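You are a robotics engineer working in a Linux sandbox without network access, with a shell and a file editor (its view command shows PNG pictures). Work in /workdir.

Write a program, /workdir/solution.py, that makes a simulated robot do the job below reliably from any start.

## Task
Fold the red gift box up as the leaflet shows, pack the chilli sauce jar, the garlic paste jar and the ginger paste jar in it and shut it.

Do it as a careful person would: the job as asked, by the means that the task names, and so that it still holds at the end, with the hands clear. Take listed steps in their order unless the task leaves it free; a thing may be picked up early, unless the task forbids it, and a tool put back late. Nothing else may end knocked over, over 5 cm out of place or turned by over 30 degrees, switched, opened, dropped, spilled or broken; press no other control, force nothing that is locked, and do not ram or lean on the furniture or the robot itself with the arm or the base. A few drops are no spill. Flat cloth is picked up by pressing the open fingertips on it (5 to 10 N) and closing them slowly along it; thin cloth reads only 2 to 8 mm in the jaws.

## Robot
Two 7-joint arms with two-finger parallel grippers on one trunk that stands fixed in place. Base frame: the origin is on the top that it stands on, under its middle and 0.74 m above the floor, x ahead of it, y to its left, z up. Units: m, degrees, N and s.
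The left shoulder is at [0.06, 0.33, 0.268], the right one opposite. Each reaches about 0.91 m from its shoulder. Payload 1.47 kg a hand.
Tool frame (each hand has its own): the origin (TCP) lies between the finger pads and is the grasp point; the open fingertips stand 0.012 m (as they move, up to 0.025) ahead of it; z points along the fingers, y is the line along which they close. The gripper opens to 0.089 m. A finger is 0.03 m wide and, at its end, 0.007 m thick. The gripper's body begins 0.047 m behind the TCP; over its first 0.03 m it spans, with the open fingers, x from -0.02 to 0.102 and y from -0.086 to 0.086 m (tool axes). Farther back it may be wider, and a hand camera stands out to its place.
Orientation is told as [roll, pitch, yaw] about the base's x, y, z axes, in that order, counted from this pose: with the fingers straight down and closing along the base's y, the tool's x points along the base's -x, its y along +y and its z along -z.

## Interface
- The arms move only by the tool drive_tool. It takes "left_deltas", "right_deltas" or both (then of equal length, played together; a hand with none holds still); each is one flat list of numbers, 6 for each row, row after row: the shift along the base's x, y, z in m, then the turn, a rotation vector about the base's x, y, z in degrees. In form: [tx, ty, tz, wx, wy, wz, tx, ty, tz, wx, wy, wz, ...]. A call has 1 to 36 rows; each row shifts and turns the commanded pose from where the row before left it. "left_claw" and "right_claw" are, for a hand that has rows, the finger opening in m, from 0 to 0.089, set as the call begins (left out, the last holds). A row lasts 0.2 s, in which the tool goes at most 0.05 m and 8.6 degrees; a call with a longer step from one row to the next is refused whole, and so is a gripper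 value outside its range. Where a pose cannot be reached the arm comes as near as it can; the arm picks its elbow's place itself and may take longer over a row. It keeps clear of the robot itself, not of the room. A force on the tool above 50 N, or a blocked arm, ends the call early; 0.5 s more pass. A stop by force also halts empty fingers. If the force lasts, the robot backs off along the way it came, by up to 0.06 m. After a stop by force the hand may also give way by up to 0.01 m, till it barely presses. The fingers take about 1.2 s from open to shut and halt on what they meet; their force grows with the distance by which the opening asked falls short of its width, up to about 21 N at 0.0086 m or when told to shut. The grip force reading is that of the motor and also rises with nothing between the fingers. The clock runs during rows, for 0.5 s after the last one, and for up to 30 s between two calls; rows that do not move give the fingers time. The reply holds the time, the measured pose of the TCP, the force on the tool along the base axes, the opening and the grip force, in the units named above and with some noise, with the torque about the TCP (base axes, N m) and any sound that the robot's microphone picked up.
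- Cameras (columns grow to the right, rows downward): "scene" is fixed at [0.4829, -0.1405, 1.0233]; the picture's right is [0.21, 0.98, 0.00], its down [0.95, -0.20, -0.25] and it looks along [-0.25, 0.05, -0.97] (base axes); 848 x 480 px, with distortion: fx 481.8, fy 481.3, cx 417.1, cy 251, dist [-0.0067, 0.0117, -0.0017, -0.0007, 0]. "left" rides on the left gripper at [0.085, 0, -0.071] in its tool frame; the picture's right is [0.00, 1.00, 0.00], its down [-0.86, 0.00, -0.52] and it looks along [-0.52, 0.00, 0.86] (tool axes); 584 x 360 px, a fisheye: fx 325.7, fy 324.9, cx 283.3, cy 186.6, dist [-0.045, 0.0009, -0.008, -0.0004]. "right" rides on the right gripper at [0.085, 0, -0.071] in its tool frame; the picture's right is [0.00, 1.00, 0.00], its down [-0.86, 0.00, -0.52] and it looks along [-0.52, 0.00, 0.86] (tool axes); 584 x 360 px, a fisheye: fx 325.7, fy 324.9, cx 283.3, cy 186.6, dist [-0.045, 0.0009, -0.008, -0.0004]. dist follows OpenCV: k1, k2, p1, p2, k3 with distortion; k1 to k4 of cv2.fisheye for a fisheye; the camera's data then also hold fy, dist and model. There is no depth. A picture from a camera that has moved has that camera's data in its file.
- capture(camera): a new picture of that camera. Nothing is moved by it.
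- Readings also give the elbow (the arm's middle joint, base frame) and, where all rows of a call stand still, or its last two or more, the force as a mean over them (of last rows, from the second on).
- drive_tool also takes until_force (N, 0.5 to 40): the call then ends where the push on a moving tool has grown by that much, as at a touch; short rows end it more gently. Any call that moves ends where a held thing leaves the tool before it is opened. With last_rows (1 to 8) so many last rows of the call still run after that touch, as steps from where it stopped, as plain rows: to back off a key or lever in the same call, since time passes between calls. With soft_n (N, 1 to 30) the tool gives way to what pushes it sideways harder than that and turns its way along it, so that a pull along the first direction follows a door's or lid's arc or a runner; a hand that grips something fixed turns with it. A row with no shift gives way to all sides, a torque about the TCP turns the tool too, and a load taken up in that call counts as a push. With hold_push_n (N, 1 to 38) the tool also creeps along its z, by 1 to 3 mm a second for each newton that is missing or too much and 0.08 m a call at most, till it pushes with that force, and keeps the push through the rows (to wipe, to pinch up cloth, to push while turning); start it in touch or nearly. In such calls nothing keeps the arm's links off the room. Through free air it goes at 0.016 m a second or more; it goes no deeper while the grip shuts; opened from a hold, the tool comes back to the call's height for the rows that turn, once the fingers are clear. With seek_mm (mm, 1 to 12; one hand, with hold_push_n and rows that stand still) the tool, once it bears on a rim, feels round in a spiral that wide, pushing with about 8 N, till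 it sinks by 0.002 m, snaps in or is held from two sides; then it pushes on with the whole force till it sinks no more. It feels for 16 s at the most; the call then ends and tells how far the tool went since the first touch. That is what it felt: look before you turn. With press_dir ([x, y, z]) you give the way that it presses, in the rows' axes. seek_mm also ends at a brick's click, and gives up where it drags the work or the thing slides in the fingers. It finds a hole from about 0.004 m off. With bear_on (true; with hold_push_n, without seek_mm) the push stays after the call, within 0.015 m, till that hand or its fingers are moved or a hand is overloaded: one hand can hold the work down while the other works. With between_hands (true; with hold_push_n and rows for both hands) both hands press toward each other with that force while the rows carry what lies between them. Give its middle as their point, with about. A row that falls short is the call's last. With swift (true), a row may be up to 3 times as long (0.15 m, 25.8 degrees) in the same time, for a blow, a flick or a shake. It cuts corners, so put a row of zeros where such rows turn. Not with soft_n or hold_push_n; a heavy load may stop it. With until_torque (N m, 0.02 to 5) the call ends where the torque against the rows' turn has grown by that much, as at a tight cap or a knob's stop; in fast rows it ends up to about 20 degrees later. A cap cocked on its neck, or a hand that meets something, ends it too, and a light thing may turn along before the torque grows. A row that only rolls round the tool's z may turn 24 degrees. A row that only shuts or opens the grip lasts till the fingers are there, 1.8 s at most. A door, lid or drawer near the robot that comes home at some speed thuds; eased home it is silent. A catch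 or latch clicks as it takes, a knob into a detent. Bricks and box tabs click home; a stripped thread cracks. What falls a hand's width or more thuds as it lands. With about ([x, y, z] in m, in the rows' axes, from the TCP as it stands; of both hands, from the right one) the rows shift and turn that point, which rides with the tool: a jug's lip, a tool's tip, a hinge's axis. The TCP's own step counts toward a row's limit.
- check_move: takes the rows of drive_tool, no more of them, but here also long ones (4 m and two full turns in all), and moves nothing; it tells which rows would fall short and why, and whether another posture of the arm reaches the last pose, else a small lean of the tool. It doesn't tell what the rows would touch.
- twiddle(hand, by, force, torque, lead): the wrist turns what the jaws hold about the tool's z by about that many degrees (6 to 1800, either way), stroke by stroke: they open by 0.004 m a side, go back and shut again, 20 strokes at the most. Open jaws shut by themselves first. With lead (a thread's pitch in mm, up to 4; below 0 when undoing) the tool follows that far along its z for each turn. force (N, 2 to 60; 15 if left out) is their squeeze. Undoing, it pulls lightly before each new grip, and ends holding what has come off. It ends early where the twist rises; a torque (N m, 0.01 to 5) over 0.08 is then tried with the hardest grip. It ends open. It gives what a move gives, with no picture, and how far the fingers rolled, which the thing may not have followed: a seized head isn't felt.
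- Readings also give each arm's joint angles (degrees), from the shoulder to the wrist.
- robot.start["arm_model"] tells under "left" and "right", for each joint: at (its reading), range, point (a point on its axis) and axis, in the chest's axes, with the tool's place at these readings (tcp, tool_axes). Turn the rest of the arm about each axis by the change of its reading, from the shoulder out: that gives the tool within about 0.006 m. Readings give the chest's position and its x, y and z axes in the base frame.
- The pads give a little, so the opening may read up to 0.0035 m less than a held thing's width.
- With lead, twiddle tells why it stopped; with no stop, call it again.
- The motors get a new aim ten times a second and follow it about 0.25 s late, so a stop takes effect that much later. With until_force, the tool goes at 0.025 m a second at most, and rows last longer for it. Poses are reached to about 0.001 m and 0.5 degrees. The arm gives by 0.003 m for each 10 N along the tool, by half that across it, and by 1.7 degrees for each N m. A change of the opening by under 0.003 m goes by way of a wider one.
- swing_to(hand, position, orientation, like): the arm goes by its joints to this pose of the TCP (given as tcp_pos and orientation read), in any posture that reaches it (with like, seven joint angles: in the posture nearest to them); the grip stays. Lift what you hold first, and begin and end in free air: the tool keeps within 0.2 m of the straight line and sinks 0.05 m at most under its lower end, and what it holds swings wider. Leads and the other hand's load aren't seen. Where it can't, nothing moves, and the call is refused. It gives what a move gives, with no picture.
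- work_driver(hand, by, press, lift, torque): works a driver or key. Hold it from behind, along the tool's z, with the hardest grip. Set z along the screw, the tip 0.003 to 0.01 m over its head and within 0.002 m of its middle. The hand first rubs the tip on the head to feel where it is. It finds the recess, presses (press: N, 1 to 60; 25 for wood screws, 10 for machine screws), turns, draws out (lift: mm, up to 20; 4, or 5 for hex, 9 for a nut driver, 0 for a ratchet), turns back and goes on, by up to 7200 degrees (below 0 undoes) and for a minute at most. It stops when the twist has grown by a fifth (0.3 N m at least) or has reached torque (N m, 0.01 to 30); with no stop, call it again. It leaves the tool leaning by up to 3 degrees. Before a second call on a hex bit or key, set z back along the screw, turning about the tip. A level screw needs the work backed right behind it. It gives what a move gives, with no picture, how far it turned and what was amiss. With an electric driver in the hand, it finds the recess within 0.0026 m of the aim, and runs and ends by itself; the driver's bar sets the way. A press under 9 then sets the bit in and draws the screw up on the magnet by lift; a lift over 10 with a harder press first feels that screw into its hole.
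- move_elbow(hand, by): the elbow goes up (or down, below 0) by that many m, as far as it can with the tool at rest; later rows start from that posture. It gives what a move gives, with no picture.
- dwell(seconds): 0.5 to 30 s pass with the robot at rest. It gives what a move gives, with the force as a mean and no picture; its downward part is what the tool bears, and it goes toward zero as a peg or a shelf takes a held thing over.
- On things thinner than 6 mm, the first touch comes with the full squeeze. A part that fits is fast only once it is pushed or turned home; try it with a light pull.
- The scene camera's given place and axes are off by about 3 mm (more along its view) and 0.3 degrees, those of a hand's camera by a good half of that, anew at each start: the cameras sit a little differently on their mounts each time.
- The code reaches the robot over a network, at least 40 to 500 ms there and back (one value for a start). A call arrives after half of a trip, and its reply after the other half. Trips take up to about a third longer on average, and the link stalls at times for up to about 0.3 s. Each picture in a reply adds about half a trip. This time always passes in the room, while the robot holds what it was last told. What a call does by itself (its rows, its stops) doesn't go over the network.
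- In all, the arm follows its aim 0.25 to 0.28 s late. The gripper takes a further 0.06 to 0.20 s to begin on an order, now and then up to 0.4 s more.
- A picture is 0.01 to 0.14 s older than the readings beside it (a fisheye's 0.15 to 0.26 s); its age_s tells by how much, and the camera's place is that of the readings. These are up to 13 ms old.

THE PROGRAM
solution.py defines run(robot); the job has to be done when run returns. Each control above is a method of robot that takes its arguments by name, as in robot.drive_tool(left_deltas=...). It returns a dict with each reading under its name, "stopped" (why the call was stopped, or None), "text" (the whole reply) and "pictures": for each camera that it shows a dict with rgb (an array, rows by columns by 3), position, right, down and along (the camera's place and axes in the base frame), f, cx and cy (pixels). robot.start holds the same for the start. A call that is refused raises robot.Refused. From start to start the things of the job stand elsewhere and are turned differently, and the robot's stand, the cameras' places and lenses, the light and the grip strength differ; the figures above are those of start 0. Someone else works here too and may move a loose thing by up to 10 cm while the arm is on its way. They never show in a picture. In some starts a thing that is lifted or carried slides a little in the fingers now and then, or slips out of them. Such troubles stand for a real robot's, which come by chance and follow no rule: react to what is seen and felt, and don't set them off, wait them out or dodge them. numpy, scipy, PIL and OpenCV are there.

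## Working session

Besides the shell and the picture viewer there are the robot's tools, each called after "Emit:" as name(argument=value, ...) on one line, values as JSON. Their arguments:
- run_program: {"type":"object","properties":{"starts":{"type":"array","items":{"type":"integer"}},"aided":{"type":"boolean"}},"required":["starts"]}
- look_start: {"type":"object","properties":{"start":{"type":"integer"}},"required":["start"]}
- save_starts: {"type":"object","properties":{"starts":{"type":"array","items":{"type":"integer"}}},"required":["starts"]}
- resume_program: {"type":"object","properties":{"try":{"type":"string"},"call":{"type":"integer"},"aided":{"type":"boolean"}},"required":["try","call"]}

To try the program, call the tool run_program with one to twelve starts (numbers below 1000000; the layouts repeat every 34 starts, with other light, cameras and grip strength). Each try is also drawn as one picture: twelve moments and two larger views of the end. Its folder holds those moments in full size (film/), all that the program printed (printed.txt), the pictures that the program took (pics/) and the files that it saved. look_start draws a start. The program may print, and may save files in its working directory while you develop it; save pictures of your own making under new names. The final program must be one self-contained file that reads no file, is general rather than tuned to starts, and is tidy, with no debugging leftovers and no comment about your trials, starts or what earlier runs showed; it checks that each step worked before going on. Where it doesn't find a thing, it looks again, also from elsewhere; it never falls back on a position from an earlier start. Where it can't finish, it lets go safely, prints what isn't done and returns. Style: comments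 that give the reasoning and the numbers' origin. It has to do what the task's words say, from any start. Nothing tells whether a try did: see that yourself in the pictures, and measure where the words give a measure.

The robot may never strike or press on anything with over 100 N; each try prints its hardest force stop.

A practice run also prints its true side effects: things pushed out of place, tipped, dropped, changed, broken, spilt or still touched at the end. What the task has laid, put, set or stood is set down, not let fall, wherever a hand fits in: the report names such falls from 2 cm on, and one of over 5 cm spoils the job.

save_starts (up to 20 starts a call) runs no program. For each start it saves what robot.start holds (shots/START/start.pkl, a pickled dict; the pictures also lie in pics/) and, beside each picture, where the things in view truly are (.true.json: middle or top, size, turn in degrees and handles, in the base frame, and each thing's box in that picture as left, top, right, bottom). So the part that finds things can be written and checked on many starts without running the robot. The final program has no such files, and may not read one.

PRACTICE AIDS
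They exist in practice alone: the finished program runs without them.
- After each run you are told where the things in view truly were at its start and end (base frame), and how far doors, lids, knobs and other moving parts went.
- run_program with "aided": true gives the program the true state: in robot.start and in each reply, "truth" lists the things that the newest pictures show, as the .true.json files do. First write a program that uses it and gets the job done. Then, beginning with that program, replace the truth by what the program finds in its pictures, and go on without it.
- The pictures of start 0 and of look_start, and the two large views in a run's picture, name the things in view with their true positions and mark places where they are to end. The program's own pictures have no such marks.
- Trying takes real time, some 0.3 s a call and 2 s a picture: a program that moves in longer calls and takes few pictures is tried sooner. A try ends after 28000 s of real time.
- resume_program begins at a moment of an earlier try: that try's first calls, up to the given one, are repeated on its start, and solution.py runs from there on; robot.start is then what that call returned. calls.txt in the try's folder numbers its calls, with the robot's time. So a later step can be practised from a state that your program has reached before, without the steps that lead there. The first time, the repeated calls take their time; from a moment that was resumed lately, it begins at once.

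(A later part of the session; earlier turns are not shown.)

Emit:
resume_program(try="runs/035_start7", call=171, aided=true)

```text
start 7: the program ran to its end; ended at 399 s after 35 calls; force stops 0; side effects: gift front is still touched; gift right inner is still touched; picture: runs/038_start7/film.png
truly, at the start (base frame, m): red gift box middle [0.271, 0.104, 0.002], turned 108.0 degrees; chilli sauce jar middle [0.332, 0.442, 0.02], turned 41.0 degrees; red gift box inside top [0.267, 0.103, 0.003], turned 108.0 degrees; garlic paste jar middle [0.227, 0.437, 0.02], turned 171.0 degrees; ginger paste jar middle [0.085, -0.189, 0.02], turned -48.0 degrees; red gift box left front ear middle [0.392, 0.018, 0.002], turned to -0.0 degrees (shut 90.0, open 0.0); red gift box left wall top middle [0.323, -0.054, 0.002], turned to 0.0 degrees (shut 90.0, open 0.0); red gift box left outer wall middle [0.312, -0.02, 0.002], turned to -0.0 degrees (shut 90.0, open 0.0); red gift box left inner wall middle [0.335, -0.088, 0.002], turned to 0.0 degrees (shut 90.0, open 0.0); red gift box front wall middle [0.355, 0.132, 0.002], turned to 0.0 degrees (shut 90.0, open 0.0); red gift box left back ear middle [0.226, -0.037, 0.002], turned to 0.0 degrees (shut 90.0, open 0.0); red gift box right inner wall middle [0.207, 0.296, 0.002], turned to 0.0 degrees (shut 90.0, open 0.0); red gift box right front ear middle [0.316, 0.246, 0.002], turned to -0.0 degrees (shut 90.0, open 0.0); red gift box right wall top middle [0.218, 0.263, 0.002], turned to 0.0 degrees (shut 90.0, open 0.0); red gift box back wall middle [0.186, 0.076, 0.002], turned to -0.0 degrees (shut 90.0, open 0.0); red gift box right outer wall middle [0.23, 0.228, 0.002], turned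 to -0.0 degrees (shut 90.0, open 0.0)
truly, at the end (base frame, m): red gift box middle [0.277, 0.001, 0.005], turned 78.0 degrees; chilli sauce jar middle [0.332, 0.442, 0.02], turned 41.0 degrees; red gift box inside top [0.273, 0.002, 0.007], turned 78.0 degrees; garlic paste jar middle [0.227, 0.437, 0.02], turned 171.0 degrees; ginger paste jar middle [0.085, -0.189, 0.02], turned -48.0 degrees; red gift box right inner wall middle [0.294, 0.08, 0.092], turned to 24.7 degrees (shut 90.0, open 0.0); red gift box left front ear middle [0.289, -0.098, 0.034], turned to 93.1 degrees (shut 90.0, open 0.0); red gift box right wall top middle [0.3, 0.11, 0.075], turned to 52.0 degrees (shut 90.0, open 0.0); red gift box front wall middle [0.333, -0.012, 0.038], turned to 87.6 degrees (shut 90.0, open 0.0); red gift box right lid wing middle [0.221, 0.123, 0.127], turned to 1.2 degrees (shut 90.0, open 0.0); red gift box right outer wall middle [0.299, 0.105, 0.041], turned to 74.8 degrees (shut 90.0, open 0.0); red gift box right front ear middle [0.329, 0.085, 0.041], turned to 91.4 degrees (shut 90.0, open 0.0); red gift box right back ear middle [0.259, 0.101, 0.044], turned to 91.0 degrees (shut 90.0, open 0.0); red gift box left outer wall middle [0.249, -0.126, 0.002], turned to 2.1 degrees (shut 90.0, open 0.0); red gift box left back ear middle [0.219, -0.084, 0.037], turned to 90.0 degrees (shut 90.0, open 0.0); red gift box lid middle [0.197, 0.015, 0.122], turned to 0.3 degrees (shut 90.0, open 0.0)
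truly, parts that move: red gift box left front ear turns from 90 (shut) to 0 (open) degrees: -0 at the start, -0 to 93.2 on the way, 93.1 at the end; red gift box left wall top turns from 90 (shut) to 0 (open) degrees: 0 at the start, 0 to 0.3 on the way, 0.3 at the end; red gift box left outer wall turns from 90 (shut) to 0 (open) degrees: -0 at the start, -0 to 3.6 on the way, 2.1 at the end; red gift box left inner wall turns from 90 (shut) to 0 (open) degrees: 0 at the start, 0 to 0.2 on the way, 0.2 at the end; red gift box front wall turns from 90 (shut) to 0 (open) degrees: 0 at the start, 0 to 87.9 on the way, 87.6 at the end; red gift box left back ear turns from 90 (shut) to 0 (open) degrees: 0 at the start, 0 to 90.1 on the way, 90 at the end; red gift box right inner wall turns from 90 (shut) to 0 (open) degrees: 0 at the start, 0 to 39.1 on the way, 24.7 at the end; red gift box right front ear turns from 90 (shut) to 0 (open) degrees: -0 at the start, -0 to 95 on the way, 91.4 at the end
90 | L -104,-1,113 F -0.7,-0.1,-0.1 R 67,-58,23 F 0.4,0.0,0.2 | 276,0,2 78.0 0 FW=87 LBE=90 LFE=93 LOW=1 RBE=91 RFE=91 RIW=5 RLW=1 ROW=89 RWT=6
flat | L -96,-2,63 F 1.8,-0.6,5.9 R 67,-58,22 F -0.6,0.1,-0.8 | 276,0,2 78.0 0 FW=88 LBE=90 LFE=93 LOW=1 RBE=88 RFE=91 RIW=14 RLW=1 ROW=85 RWT=76
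in | L -80,-0,54 F -2.5,-0.6,3.0 R 68,-58,22 F 1.7,0.5,-1.3 | 276,0,2 78.0 0 BW=77 FW=88 LBE=90 LFE=93 LOW=1 RBE=102 RFE=91 RIW=10 RLW=1 ROW=90 RWT=74
down | L -78,-3,32 F -7.9,1.8,13.4 R 68,-59,22 F 3.8,-1.5,-0.6 | 276,-1,2 78.0 0 BW=77 FW=88 LBE=90 LFE=93 LOW=1 RBE=100 RFE=95 RIW=37 RLW=1 ROW=90 RWT=67
0.0521 8.6 | L -79,-3,32 F -4.3,0.9,10.8 R 68,-59,22 F 4.3,-1.2,-0.2 | 276,-1,2 78.0 0 BW=78 FW=88 LBE=90 LFE=93 LOW=1 RBE=99 RFE=94 RIW=39 RLW=1 ROW=90 RWT=67

0.0521 8.6 | L -79,-3,32 F -4.6,0.4,10.6 R 68,-59,22 F 4.3,-1.2,-0.1 | 276,-1,2 78.0 0 BW=78 FW=88 LBE=90 LFE=93 LOW=1 RBE=99 RFE=94 RIW=39 RLW=1 ROW=90 RWT=67

0.0521 8.4 | L -79,-3,32 F -4.7,0.1,10.6 R 68,-59,22 F 4.3,-1.1,-0.0 | 276,-1,2 78.0 0 BW=78 FW=88 LBE=90 LFE=93 LOW=1 RBE=98 RFE=94 RIW=39 RLW=1 ROW=90 RWT=68

0.0521 8.4 | L -79,-3,32 F -4.7,0.4,10.2 R 68,-59,22 F 4.2,-1.1,-0.3 | 276,-1,2 78.0 0 BW=78 FW=88 LBE=90 LFE=93 LOW=1 RBE=98 RFE=94 RIW=39 RLW=1 ROW=90 RWT=68

0.0521 8.1 | L -79,-3,32 F -4.5,0.4,10.4 R 68,-59,22 F 4.7,-1.0,0.0 | 276,-1,2 78.0 0 BW=78 FW=88 LBE=90 LFE=93 LOW=1 RBE=98 RFE=94 RIW=39 RLW=1 ROW=90 RWT=68

0.0516 7.6 | L -79,-3,32 F -4.5,0.2,9.9 R 68,-59,22 F 4.2,-1.3,-0.3 | 276,-1,2 78.0 0 BW=78 FW=88 LBE=90 LFE=93 LOW=1 RBE=98 RFE=94 RIW=39 RLW=1 ROW=90 RWT=68

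0.0516 7.7 | L -79,-3,32 F -4.1,1.6,9.9 R 68,-59,22 F 4.5,-1.3,-0.1 | 276,-1,2 78.0 0 BW=78 FW=88 LBE=90 LFE=93 LOW=1 RBE=98 RFE=93 RIW=39 RLW=1 ROW=90 RWT=69

0.0516 7.7 | L -79,-3,32 F -4.2,1.6,10.1 R 68,-59,22 F 4.6,-1.4,0.0 | 276,-1,2 78.0 0 BW=78 FW=88 LBE=90 LFE=93 LOW=1 RBE=98 RFE=92 RIW=39 RLW=1 ROW=90 RWT=69

STOP stopped in row 3 (left hand): the held thing left the tool; the comman
off | L -81,-2,106 F -1.2,-0.4,-0.4 R 67,-59,23 F -0.0,-0.6,-0.3 | 277,1,5 78.0 2 FW=88 LBE=90 LFE=93 LOW=2 RBE=91 RFE=91 RIW=25 RLW=1 ROW=75 RWT=52
```

```bash
cd /workdir; ls; ls w; ls runs | tail -5
```

```text
__pycache__
last.sh
mk.sh
pics
res.py
runs
shots
solution.py
start0
w
cam.py
e1.py
e10.py
e11.py
e12.py
e13.py
e14.py
e2.py
e3.py
e4.py
e5.py
e6.py
e7.py
e8.py
e9.py
geo.py
kin.py
leaf.png
lib.py
pack.py
parts.py
rect.py
rect2.py
rect3.py
rest.png
sheet.py
sheet0.png
sheet12.png
sheet18.png
sheet24.png
sheet30.png
sheet6.png
steps.py
v.png
034_start7
035_start7
036_start7
037_start7
038_start7
```

```bash
cd /workdir; cat w/lib.py
```

```text
import numpy as np, cv2, json, pickle
from scipy.spatial.transform import Rotation as Rot
np.set_printoptions(precision=4,suppress=True,linewidth=200)
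R0=np.diag([-1.,1,-1]); TIP=0.0243
def rpy(r,p,y): return Rot.from_euler('xyz',[r,p,y],degrees=True).as_matrix()@R0
def to_rpy(R): return Rot.from_matrix(R@R0).as_euler('xyz',degrees=True)
def rv(v): return Rot.from_rotvec(np.asarray(v,float),degrees=True).as_matrix()
def unit(v): v=np.asarray(v,float); return v/np.linalg.norm(v)
def aim(z,x):
    z=unit(z); x=np.asarray(x,float); x=unit(x-z*(x@z)); return np.column_stack([x,np.cross(z,x),z])
sin=lambda a:np.sin(np.radians(a)); cos=lambda a:np.cos(np.radians(a)); tan=lambda a:np.tan(np.radians(a))
OTHER={'left':'right','right':'left'}
class Bot:
    def __init__(s,robot):
        s.r=robot; s.last=robot.start; s.truth={}; s.fresh={}; s.note(robot.start); s.sync(); s.m=1
    def sync(s): s.cmd={h:s.pose(h) for h in OTHER}
    def pose(s,h): return np.array(s.last[h+'_tcp_pos'],float), rpy(*s.last[h+'_orientation'])
    def note(s,o):
        if 'left_tcp_pos' in o: s.last=o
        t=o.get('truth')
        if t and o.get('pictures'):
            s.fresh={x['name'].replace('red gift box ',''):x for x in t}; s.truth.update(s.fresh)
    def cap(s,c):
        o=s.r.capture(camera=c); s.note(o); return o['pictures'][c]
    def go(s,moves,v=0.03,w=7.0,claw={},hold=0,**kw):
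        """moves: hand -> (p,R) or list of them"""
        W={h:(x if isinstance(x,list) else [x]) for h,x in moves.items()}
        n=max(len(x) for x in W.values())
        cur={h:s.cmd[h] for h in W}; rows={h:[] for h in W}; leg=[]
        for i in range(n):
            k=1; seg={}
            for h in W:
                p,R=W[h][min(i,len(W[h])-1)]
                d=p-cur[h][0]; r=Rot.from_matrix(R@cur[h][1].T).as_rotvec(degrees=True)
                seg[h]=(d,r); k=max(k,int(np.ceil(np.linalg.norm(d)/v-1e-6)),int(np.ceil(np.linalg.norm(r)/w-1e-6)))
                cur[h]=(np.array(p,float),R)
            for h in W: rows[h]+=[np.r_[seg[h][0]/k,seg[h][1]/k]]*k
            leg+=[i]*k
        for h in W: rows[h]+=[np.zeros(6)]*hold
        leg+=[n-1]*hold
        for a in range(0,len(leg),36):
            args={h+'_deltas':[float(x) for x in np.ravel(rows[h][a:a+36])] for h in W}
            args.update({h+'_claw':float(c) for h,c in claw.items()})
            o=s.r.drive_tool(**args,**kw); s.note(o)
            if o['stopped']:
                print('STOP',o['stopped'][:70]); s.sync()
                if 'held thing' in o['stopped']:
                    i=leg[min(len(leg)-1,a+int(o['stopped'].split('row ')[1].split()[0])-1)]
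                    return s.go({h:x[min(i,len(x)-1):] for h,x in W.items()},v,w,claw,hold,**kw)
                return o
        for h in W:
            s.cmd[h]=cur[h]
            e=np.linalg.norm(s.pose(h)[0]-cur[h][0])
            if e>0.007+0.0007*np.linalg.norm(s.F(h)): print('SHORT',h,np.round(s.pose(h)[0]-cur[h][0],4),s.last[h+'_joint angles'],o['text'].split('chest axes')[-1][64:400])
        return o
    def mv(s,h,*P,claw=None,**kw): return s.go({h:list(P) or [s.cmd[h]]},claw={} if claw is None else {h:claw},**kw)
    def rel(s,h,u,v,z): p,R=s.cmd[h]; return (p+s.D(u,v,z)/1000,R)
    def back(s,h,d): p,R=s.cmd[h]; return (p-R[:,2]*d/1000,R)
    def swing(s,h,p,R,like):
        o=s.r.swing_to(hand=h,position=[float(x) for x in p],orientation=[float(x) for x in to_rpy(R)],like=like); s.note(o); s.cmd[h]=(np.array(p,float),R); return o
    def F(s,h): return np.linalg.inv(s.B)@np.array(s.last.get(h+'_mean force',s.last[h+'_wrist_force']))
    def box(s):
        """box frame from truth (least squares over what is fixed to the floor)"""
        t=s.fresh if 'red gift box' in s.fresh else s.truth
        loc={'left outer wall':(-.0983,0),'right outer wall':(.0983,0),'front wall':(0,-.0565),'back wall':(0,.0565)}
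        A=[(0,0)]; W=[t['red gift box']['centre'][:2]]
        for k in loc:
            if k in t: A.append(loc[k]); W.append(t[k]['pivot'][:2])
        A=np.array(A,float)@[1,1j]; W=np.array(W)@[1,1j]
        a0=np.radians(t['red gift box']['yaw'])
        z=((W-W.mean())*np.conj(A-A.mean())).sum()+0.008*np.exp(1j*a0); a=np.angle(z)
        c=(W-A*np.exp(1j*a)).mean()
        s.setbox([c.real,c.imag,0],np.degrees(a)); return s.c,np.degrees(a)
    def setbox(s,c,yaw): s.c=np.array(c,float); s.yaw=yaw; s.B=rv([0,0,yaw])@np.diag([s.m,1,1])
    def mirror(s,m):
        s.m=m; s.setbox(s.c,s.yaw); return ('right','left') if m>0 else ('left','right')
    def P(s,u,v,z): return s.c+s.B@np.array([u,v,z])/1000
    def D(s,u,v,z): return s.B@np.array([u,v,z],float)
    def R(s,lu,lv,cam):
        """fingers down, top of the hand leaning lu, lv degrees; camera towards angle cam (0=+u, 90=+v)"""
        return aim(-s.D(tan(lu),tan(lv),1),s.D(cos(cam),sin(cam),0))
    def at(s,q,R,off=(0,0,TIP*1000)): return (s.P(*q)-R@np.array(off)/1000,R)
    def loc(s,h,off=(0,0,TIP*1000)):
        p,R=s.pose(h); return np.round(s.B.T@(p+R@np.array(off)/1000-s.c)*1000,1)
    def angles(s):
        return ' '.join(f"{''.join(w[0] for w in k.split()).upper() if k!='lid' else 'LID'}={x['now']:.0f}" for k,x in sorted(s.fresh.items()) if 'now' in x and abs(x['now'])>0.5)
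    def log(s,tag,*cams):
        f=lambda x:','.join(f'{y:.0f}' for y in x); g=lambda x:','.join(f'{y:.1f}' for y in x)
        txt=' '.join(f"{h[0].upper()} {f(s.loc(h))} F {g(s.F(h))}" for h in OTHER); fr={}
        for c in cams: s.cap(c); fr.update(s.fresh)
        if cams: s.fresh=fr
        t=s.truth['red gift box']
        print(tag,'|',txt,'|',*((f(np.array(t['centre'])*1000),t['yaw'],t['tilt'],s.angles()) if cams else ()))
    def ang(s,k): return s.truth[k]['now']
    def press(s,h,Ft,n=14,tol=2.5):
        Ft=np.array(Ft,float)
        for i in range(n):
            F=s.F(h); e=Ft-F
            if np.linalg.norm(e)<tol: break
            e[:2]=Ft[:2]*min(1,F[2]/Ft[2])-F[:2]
            e[2]=np.clip(e[2],-7,7 if np.linalg.norm(e[:2])<2+0.15*F[2] else 1)
            s.mv(h,s.rel(h,*(-e*[0.25,0.25,0.45])),v=0.002,hold=2)
        print('press',i,np.round(s.F(h),1))
    def pin(s,h,u,v,R,Ft,z=3):
        s.mv(h,s.at((u,v,z+9),R),claw=0); s.mv(h,s.at((u,v,z-2),R),v=0.003,hold=2); s.press(h,Ft)
    def unpin(s,h,up=60):
        p,R=s.pose(h); R=s.cmd[h][1]; s.mv(h,(p+[0,0,0.004],R),(p-R[:,2]*up/1000,R))
    def mark(s,name):
        o=s.r.dwell(seconds=0.5); s.note(o)
        with open('marks.txt','a') as f: f.write(json.dumps([name,o['time_s'],s.m,list(s.c),float(s.yaw),{h:[list(p),R.tolist()] for h,(p,R) in s.cmd.items()},{k:v for k,v in s.truth.items()}])+'\n')
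    def restore(s):
        _,_,s.m,c,yaw,cmd,s.truth=RESUME; s.setbox(c,yaw); s.cmd={h:(np.array(p),np.array(R)) for h,(p,R) in cmd.items()}; return s.mirror(s.m)
```

```bash
cd /workdir; cat w/steps.py
```

```text
EDGE=(-14.5,0,TIP*1000)
def lift_edge(b,h,hinge,out,L,R,N,upto,off=EDGE,extra=0):
    """hinge: (u,v) in line with the finger; out: unit (u,v) from hinge to free edge"""
    out=np.array([*out,0.]); H=np.array([*hinge,0.]); up=np.array([0,0,1.])
    def at(t,pre,z): return b.at(H+(L-pre)*(out*cos(t)+up*sin(t))+up*z,R,off)
    b.mv(h,at(0,-10,25),claw=0); b.mv(h,at(0,-10,2),v=0.01,hold=2)
    z=np.clip(2-b.loc(h,off)[2],-2,2); pre=-10; f=0
    for i in range(14):
        d=min(4 if pre<-3 else 2.5,max(0.8,(N-f)*0.5)); pre+=d
        b.mv(h,at(0,pre,z),hold=2); F=b.F(h); f=F@out-0.5*max(F[2],0); got=b.loc(h,off)[2]
        if f>N-1 and got<1.3: break
        if got>0.6: z-=0.7*got
        elif F[2]>2.5: z+=0.2*F[2]
    print('edge',i,round(pre,1),round(z,1),b.loc(h,off),np.round(b.F(h),1))
    t0=0
    for t in np.linspace(0,upto,4)[1:]:
        b.mv(h,*[at(x,pre+extra*min(1,x/15),z) for x in np.linspace(t0,t,5)[1:]],hold=2); t0=t
        n=b.F(h)@(out*cos(t)+up*sin(t)); pre+=0 if extra else (N-n)*0.3; b.log(f' lift {t} {n:.1f}',*(['scene'] if extra else []))
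def home(b):
    b.swing('left',[0.34,0.16,0.2],rpy(0,0,130),[30,0,0,110,0,70,-30])
    b.swing('right',[0.34,-0.16,0.2],rpy(0,0,-130),[30,0,0,110,0,70,-30])
def front_wall(b):
    A,B=b.mirror(1 if b.c[1]<0.03 else -1)
    RB=b.R(8,5,180); RA=b.R(0,0,-90)
    b.go({A:b.at((-110,-150,120),RA),B:b.at((10,28,70),RB)},claw={A:0,B:0})
    b.pin(B,10,28,RB,[0,5,30]); b.log('pin')
    lift_edge(b,A,(-35,-56.5),(0,-1),65,RA,11,48)
    b.mv(A,b.at((-35,-75,47),b.R(0,-12,-90),EDGE),b.at((-35,-41,48),b.R(0,-22,-90),EDGE),v=0.008,hold=2); b.log('fw','scene')
    b.mv(A,b.at((-35,-115,60),b.R(0,-12,-90),EDGE),v=0.015); b.unpin(B,90); b.log('fw rel','scene')
PSI=68
def wall_grip(b,phi=0,up=0,u=-45,psi=PSI):
    psi=psi+max(0,phi-40)/4
    return b.at((u,56.5-113*cos(phi)-(25+up)*cos(psi),1.5+113*sin(phi)+(25+up)*sin(psi)),b.R(0,psi-90,0))
def drag(b,A,c,yaw,n=6,**kw):
    c0,y0=b.c,b.yaw; W=[]
    for t in np.linspace(0,1,n+1)[1:]:
        b.setbox(c0+t*(np.array(c)-c0),y0+t*(yaw-y0)); W.append(wall_grip(b,**kw))
    b.mv(A,*W,v=0.012,w=4)
def back_wall(b):
    A,B=b.mirror(b.m); m=b.m
    b.go({A:[b.rel(A,0,-20,50),wall_grip(b,up=60)],B:(np.array([0.25,0.2*m,0.2]),b.cmd[B][1])},claw={A:0.04})
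    b.mv(A,wall_grip(b),v=0.015); b.mv(A,claw=0,hold=5); print('grip',b.last[A+'_width'])
    drag(b,A,[0.35,0.04*m,0],90); b.log('drag')
    RB=b.R(0,17,180)
    b.mv(B,b.at((20,106,60),RB)); b.pin(B,20,106,RB,[0,0,18]); b.log('pin')
    b.mv(A,*[wall_grip(b,p) for p in np.linspace(0,88,16)[1:]],v=0.012,hold=2); b.log('floor','scene')
    b.mv(A,*[wall_grip(b,p) for p in np.linspace(88,46,8)[1:]],v=0.012,hold=2)
    b.unpin(B,40); b.mv(B,(np.array([0.28,0.26*m,0.22]),b.R(0,0,-90)))
    b.mv(A,*[wall_grip(b,p) for p in np.linspace(46,0,7)[1:]],v=0.012)
    drag(b,A,[0.305,0.04*m,0],90,n=2)
    RB=b.R(5,-5,-90)
    b.mv(B,b.at((208,30,60),RB)); b.pin(B,208,30,RB,[0,0,25]); b.log('pin')
    b.mv(A,claw=0.04,hold=3); b.mv(A,wall_grip(b,up=70)); b.log('let go','scene')
def bw(t,u,r,n=0):
    """point of the back wall's plane: r from the hinge, n outside of the outer face"""
    return (u,56.5+r*cos(t)+(n+1.5)*sin(t),1.5+r*sin(t)-(n+1.5)*cos(t))
def fw(t,u,r,n=0):
    q=bw(t,u,r,n); return (q[0],-q[1],q[2])
def crush(b,A,pose,off=(0,0,TIP*1000),zt=30):
    t=146
    for i in range(8):
        b.mv(A,pose(t),v=0.003,hold=2); z=b.loc(A,off)[2]
        if z<zt+0.8 or np.linalg.norm(b.F(A))>32: break
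        t+=np.clip((z-zt)*2,2,9)
    b.log(f'crush {t:.0f} {z}','scene')
def overfold_back(b):
    A,B=b.mirror(b.m)
    R=b.R(-4,0,-90); E=(14.5,0,TIP*1000)
    b.mv(A,b.at((-150,-40,200),R),b.at((-135,150,190),R),claw=0)
    def at(t,drop,back=0):
        u,v,z=bw(t,-132,156); return b.at((u,v+back,z-drop),R,E)
    b.mv(A,at(35,-45,12),at(35,22,12),v=0.015)
    b.mv(A,*[at(t,np.interp(t,[35,50,90],[22,18,15])) for t in np.linspace(35,90,10)],v=0.015,hold=2)
    b.mv(A,*[b.at(bw(t,np.interp(t,[90,130],[-132,-115]),141),R,E) for t in np.linspace(90,140,9)],v=0.015,hold=2)
    R=b.R(0,0,-45); b.mv(A,b.at(bw(140,-80,125,6),R),v=0.01)
    R=b.R(0,5,0); b.mv(A,b.at(bw(138,-50,90,3),R),b.at(bw(137,-40,54,3),R),v=0.01,hold=2)
    crush(b,A,lambda t:b.at(bw(t,-40,54,2),R))
    b.mv(A,b.at(bw(150,-40,54,3),R),b.at(bw(138,-50,90,5),R),b.at(bw(138,-80,125,6),b.R(0,0,-45)),b.at(bw(138,-120,141,3),b.R(-4,0,-90),E),v=0.01)
    R=b.R(-4,0,-90)
    b.mv(A,*[b.at(bw(t,-132,141),R,E) for t in np.linspace(130,70,7)],b.at(bw(70,-185,141),R,E),b.at((-190,-100,170),R),v=0.015); b.log('rel','scene',A)

def work_pose(m): return [0.265,0.03*m,0],90+25*m
def pin_floor(b,B):
    R=b.R(5,-15,-90); b.mv(B,b.at((62,-30,130),R),b.at((62,0,90),R),claw=0); b.pin(B,62,20,R,[0,0,22],z=7); b.log('pin')
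def front_over(b):
    A,B=b.mirror(b.m); u=-62
    R=b.R(-8,-15,-90)
    b.mv(A,b.at((u,-140,120),R),b.at((u,-140,12),R),claw=0)
    b.mv(A,b.at((u,-108,20),R,EDGE),b.at((u,-78,42),R,EDGE),b.at(fw(100,u,54),R,EDGE),*[b.at(fw(t,u,54),R,EDGE) for t in (115,130)],v=0.012,hold=2)
    crush(b,A,lambda t:b.at(fw(t,u,54),R,EDGE),EDGE,29)
    b.mv(A,*[b.at(fw(t,u,54),R,EDGE) for t in (150,130,110,90,70)],b.at((u,-120,100),R),v=0.012); b.log('rel','scene')
def ear_pose(b,sg,t,R,r,z=16,gap=0):
    """sg=+1 back ear, -1 front ear; the fingertip's nearest corner touches the ear's outer face"""
    d=np.array([-cos(t),-sg*sin(t),0]); n=np.array([-sin(t),sg*cos(t),0])
    nb=R.T@b.D(*n)
    return b.at(np.array([-95,sg*56.5,z])+d*r+n*(1.5+gap+14.5*abs(nb[0])+6.5*abs(nb[1])),R)
def ear_at(b,sg,t,**kw):
    if sg>0: R=b.R(-np.interp(t,[45,120,165],[42,22,12]),np.interp(t,[30,90,130,165],[0,-14,-18,-22]),-90)
    else: R=b.R(-np.interp(t,[0,70,110,165],[10,22,22,12]),np.interp(t,[0,60,120],[-12,-6,0]),-90)
    return ear_pose(b,sg,t,R,np.interp(t,[20,70,120,160],[43,37,35,49]),z=14,**kw)
def ear(b,sg,tmax=173):
    A,B=b.mirror(b.m)
    ps=lambda t:ear_at(b,sg,t)
    p,R=ps(0); p=p+b.D(0,sg*0.033,0)
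    if sg>0: b.mv(A,b.at((-200,-10,100),R),b.at((-200,100,70),R),claw=0); b.mv(A,(p+b.D(-0.03,0,0.02),R),(p,R),v=0.015)
    else: b.mv(A,(p+[0,0,0.075],R),claw=0); b.mv(A,(p,R),v=0.015)
    b.log('at')
    b.mv(A,*[ps(t) for t in np.linspace(0,90,7)],v=0.012)
    b.mv(A,*[ps(t) for t in np.linspace(90,tmax,8)[1:]],v=0.012,hold=2); b.log('max','scene')
    b.mv(A,*[ps(t) for t in np.linspace(tmax,80,7)[1:]],v=0.012); b.mv(A,b.rel(A,-45,0,70)); b.log('rel','scene')
def to_work(b,m):
    A,B=b.mirror(b.m); b.unpin(B,110); b.mv(B,(np.array([0.33,0.24*b.m,0.18]),b.cmd[B][1])); b.cap('scene'); b.box()
    g=lambda up:wall_grip(b,up=up,psi=86)
    b.mv(A,b.at((-120,-90,130),b.R(0,-5,-45)),g(70),claw=0.04); b.mv(A,g(0),v=0.015); b.mv(A,claw=0,hold=5); print('grip',b.last[A+'_width'])
    assert b.last[A+'_width']>0.0015
    drag(b,A,*work_pose(m),psi=86); b.mv(A,claw=0.04,hold=3); b.mv(A,g(80),b.at((-130,-90,140),b.R(0,-5,-90))); b.log('moved','scene')
    A,B=b.mirror(m); pin_floor(b,B)

def carry(b,h,c,yaw,n=4):
    """the hand that holds the box slides it"""
    p,R=b.cmd[h]; c0,y0=b.c,b.yaw; W=[]
    for t in np.linspace(0,1,n+1)[1:]:
        Q=rv([0,0,t*(yaw-y0)]); W.append((c0+t*(np.array(c)-c0)+Q@(p-c0),Q@R))
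    b.mv(h,*W,v=0.012,w=4); b.setbox(c,yaw)
def side_pose(m): return [0.275,0,0],90+12*m
def take_front(b):
    A,B=b.mirror(b.m); R=b.R(0,-2,0); g=lambda up:b.at((68,-57.5-up*0.03,48+up),R,(0,0,0))
    b.mv(B,b.at((100,-90,130),b.R(0,-5,-70)),g(70),claw=0.05); b.mv(B,g(0),v=0.015); b.mv(B,claw=0,hold=5); print('grip',b.last[B+'_width'],b.last[B+'_joint angles'],b.last[B+'_elbow'])
def side(b,pivot):
    A,B=b.mirror(b.m); v=-3
    R=b.R(0,0,-90); sy=np.sign(R[:,1]@b.D(1,0,0)); Y=(0,sy*6.5,TIP*1000)
    hold=b.cmd[B]; o=b.P(pivot,0,0); Q=rv(np.cross(b.D(-1,0,0),[0,0,1])*np.degrees(36/(pivot+233)))
    R=b.R(-28,-5,-90)
    b.go({A:[b.at((-262,v,120),R,Y),b.at((-255,v,40),R,Y)],B:[hold,(o+Q@(hold[0]-o),Q@hold[1])]},claw={A:0})
    b.mv(A,b.at((-248,v,10),R,Y),b.at((-226,v,10),R,Y),v=0.012)
    def plate(t,r): return (-98.3-r*cos(t)-1.5*sin(t),v,1.5+r*sin(t)-1.5*cos(t))
    b.go({A:b.at(plate(13,126),R,Y),B:(hold[0]-[0,0,0.001],hold[1])},v=0.008)
    b.mv(A,*[b.at(plate(t,r),b.R(-l,-5,-90),Y) for t,r,l in ((25,124,28),(40,122,28),(55,120,26),(67,117,22),(79,114,16),(91,112,10))],v=0.012,hold=2); b.log('90','scene')
    Y=(0,sy*29,22.8)
    def over(g,d,l): return b.at((-98.3+d*sin(g)-1.5*cos(g),v,66.6+d*cos(g)+1.5*sin(g)),b.R(-l,-5,-90),Y)
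    b.mv(A,over(15,44,15),claw=0.045,hold=4)
    b.mv(A,*[over(*x) for x in ((30,34,15),(45,27,12),(60,26,8),(75,26,4),(90,26,0))],v=0.006)
    R=b.R(0,-5,-90); I=(0,sy*22.5,22.8)
    b.mv(A,b.at((-77,v,60),R,I),v=0.003,hold=2); b.log('flat','scene')
    b.mv(A,b.at((-57,v,54),R,I),v=0.006,hold=2); b.log('in','scene')
    b.mv(A,b.at((-55,v,28),R,I),v=0.006,hold=2); b.log('down','scene')
    for i in range(8):
        w=b.last[A+'_width']*1000
        if w<11: break
        o=b.mv(A,b.at((-100+max(w-12,9.6)/2,v,28),R),claw=0,v=0.002,hold=2); b.log(f'{o[A+"_width"]} {o[A+"_grip_force"]}','scene'); print(o['text'].split('chest axes')[-1][64:300])
```

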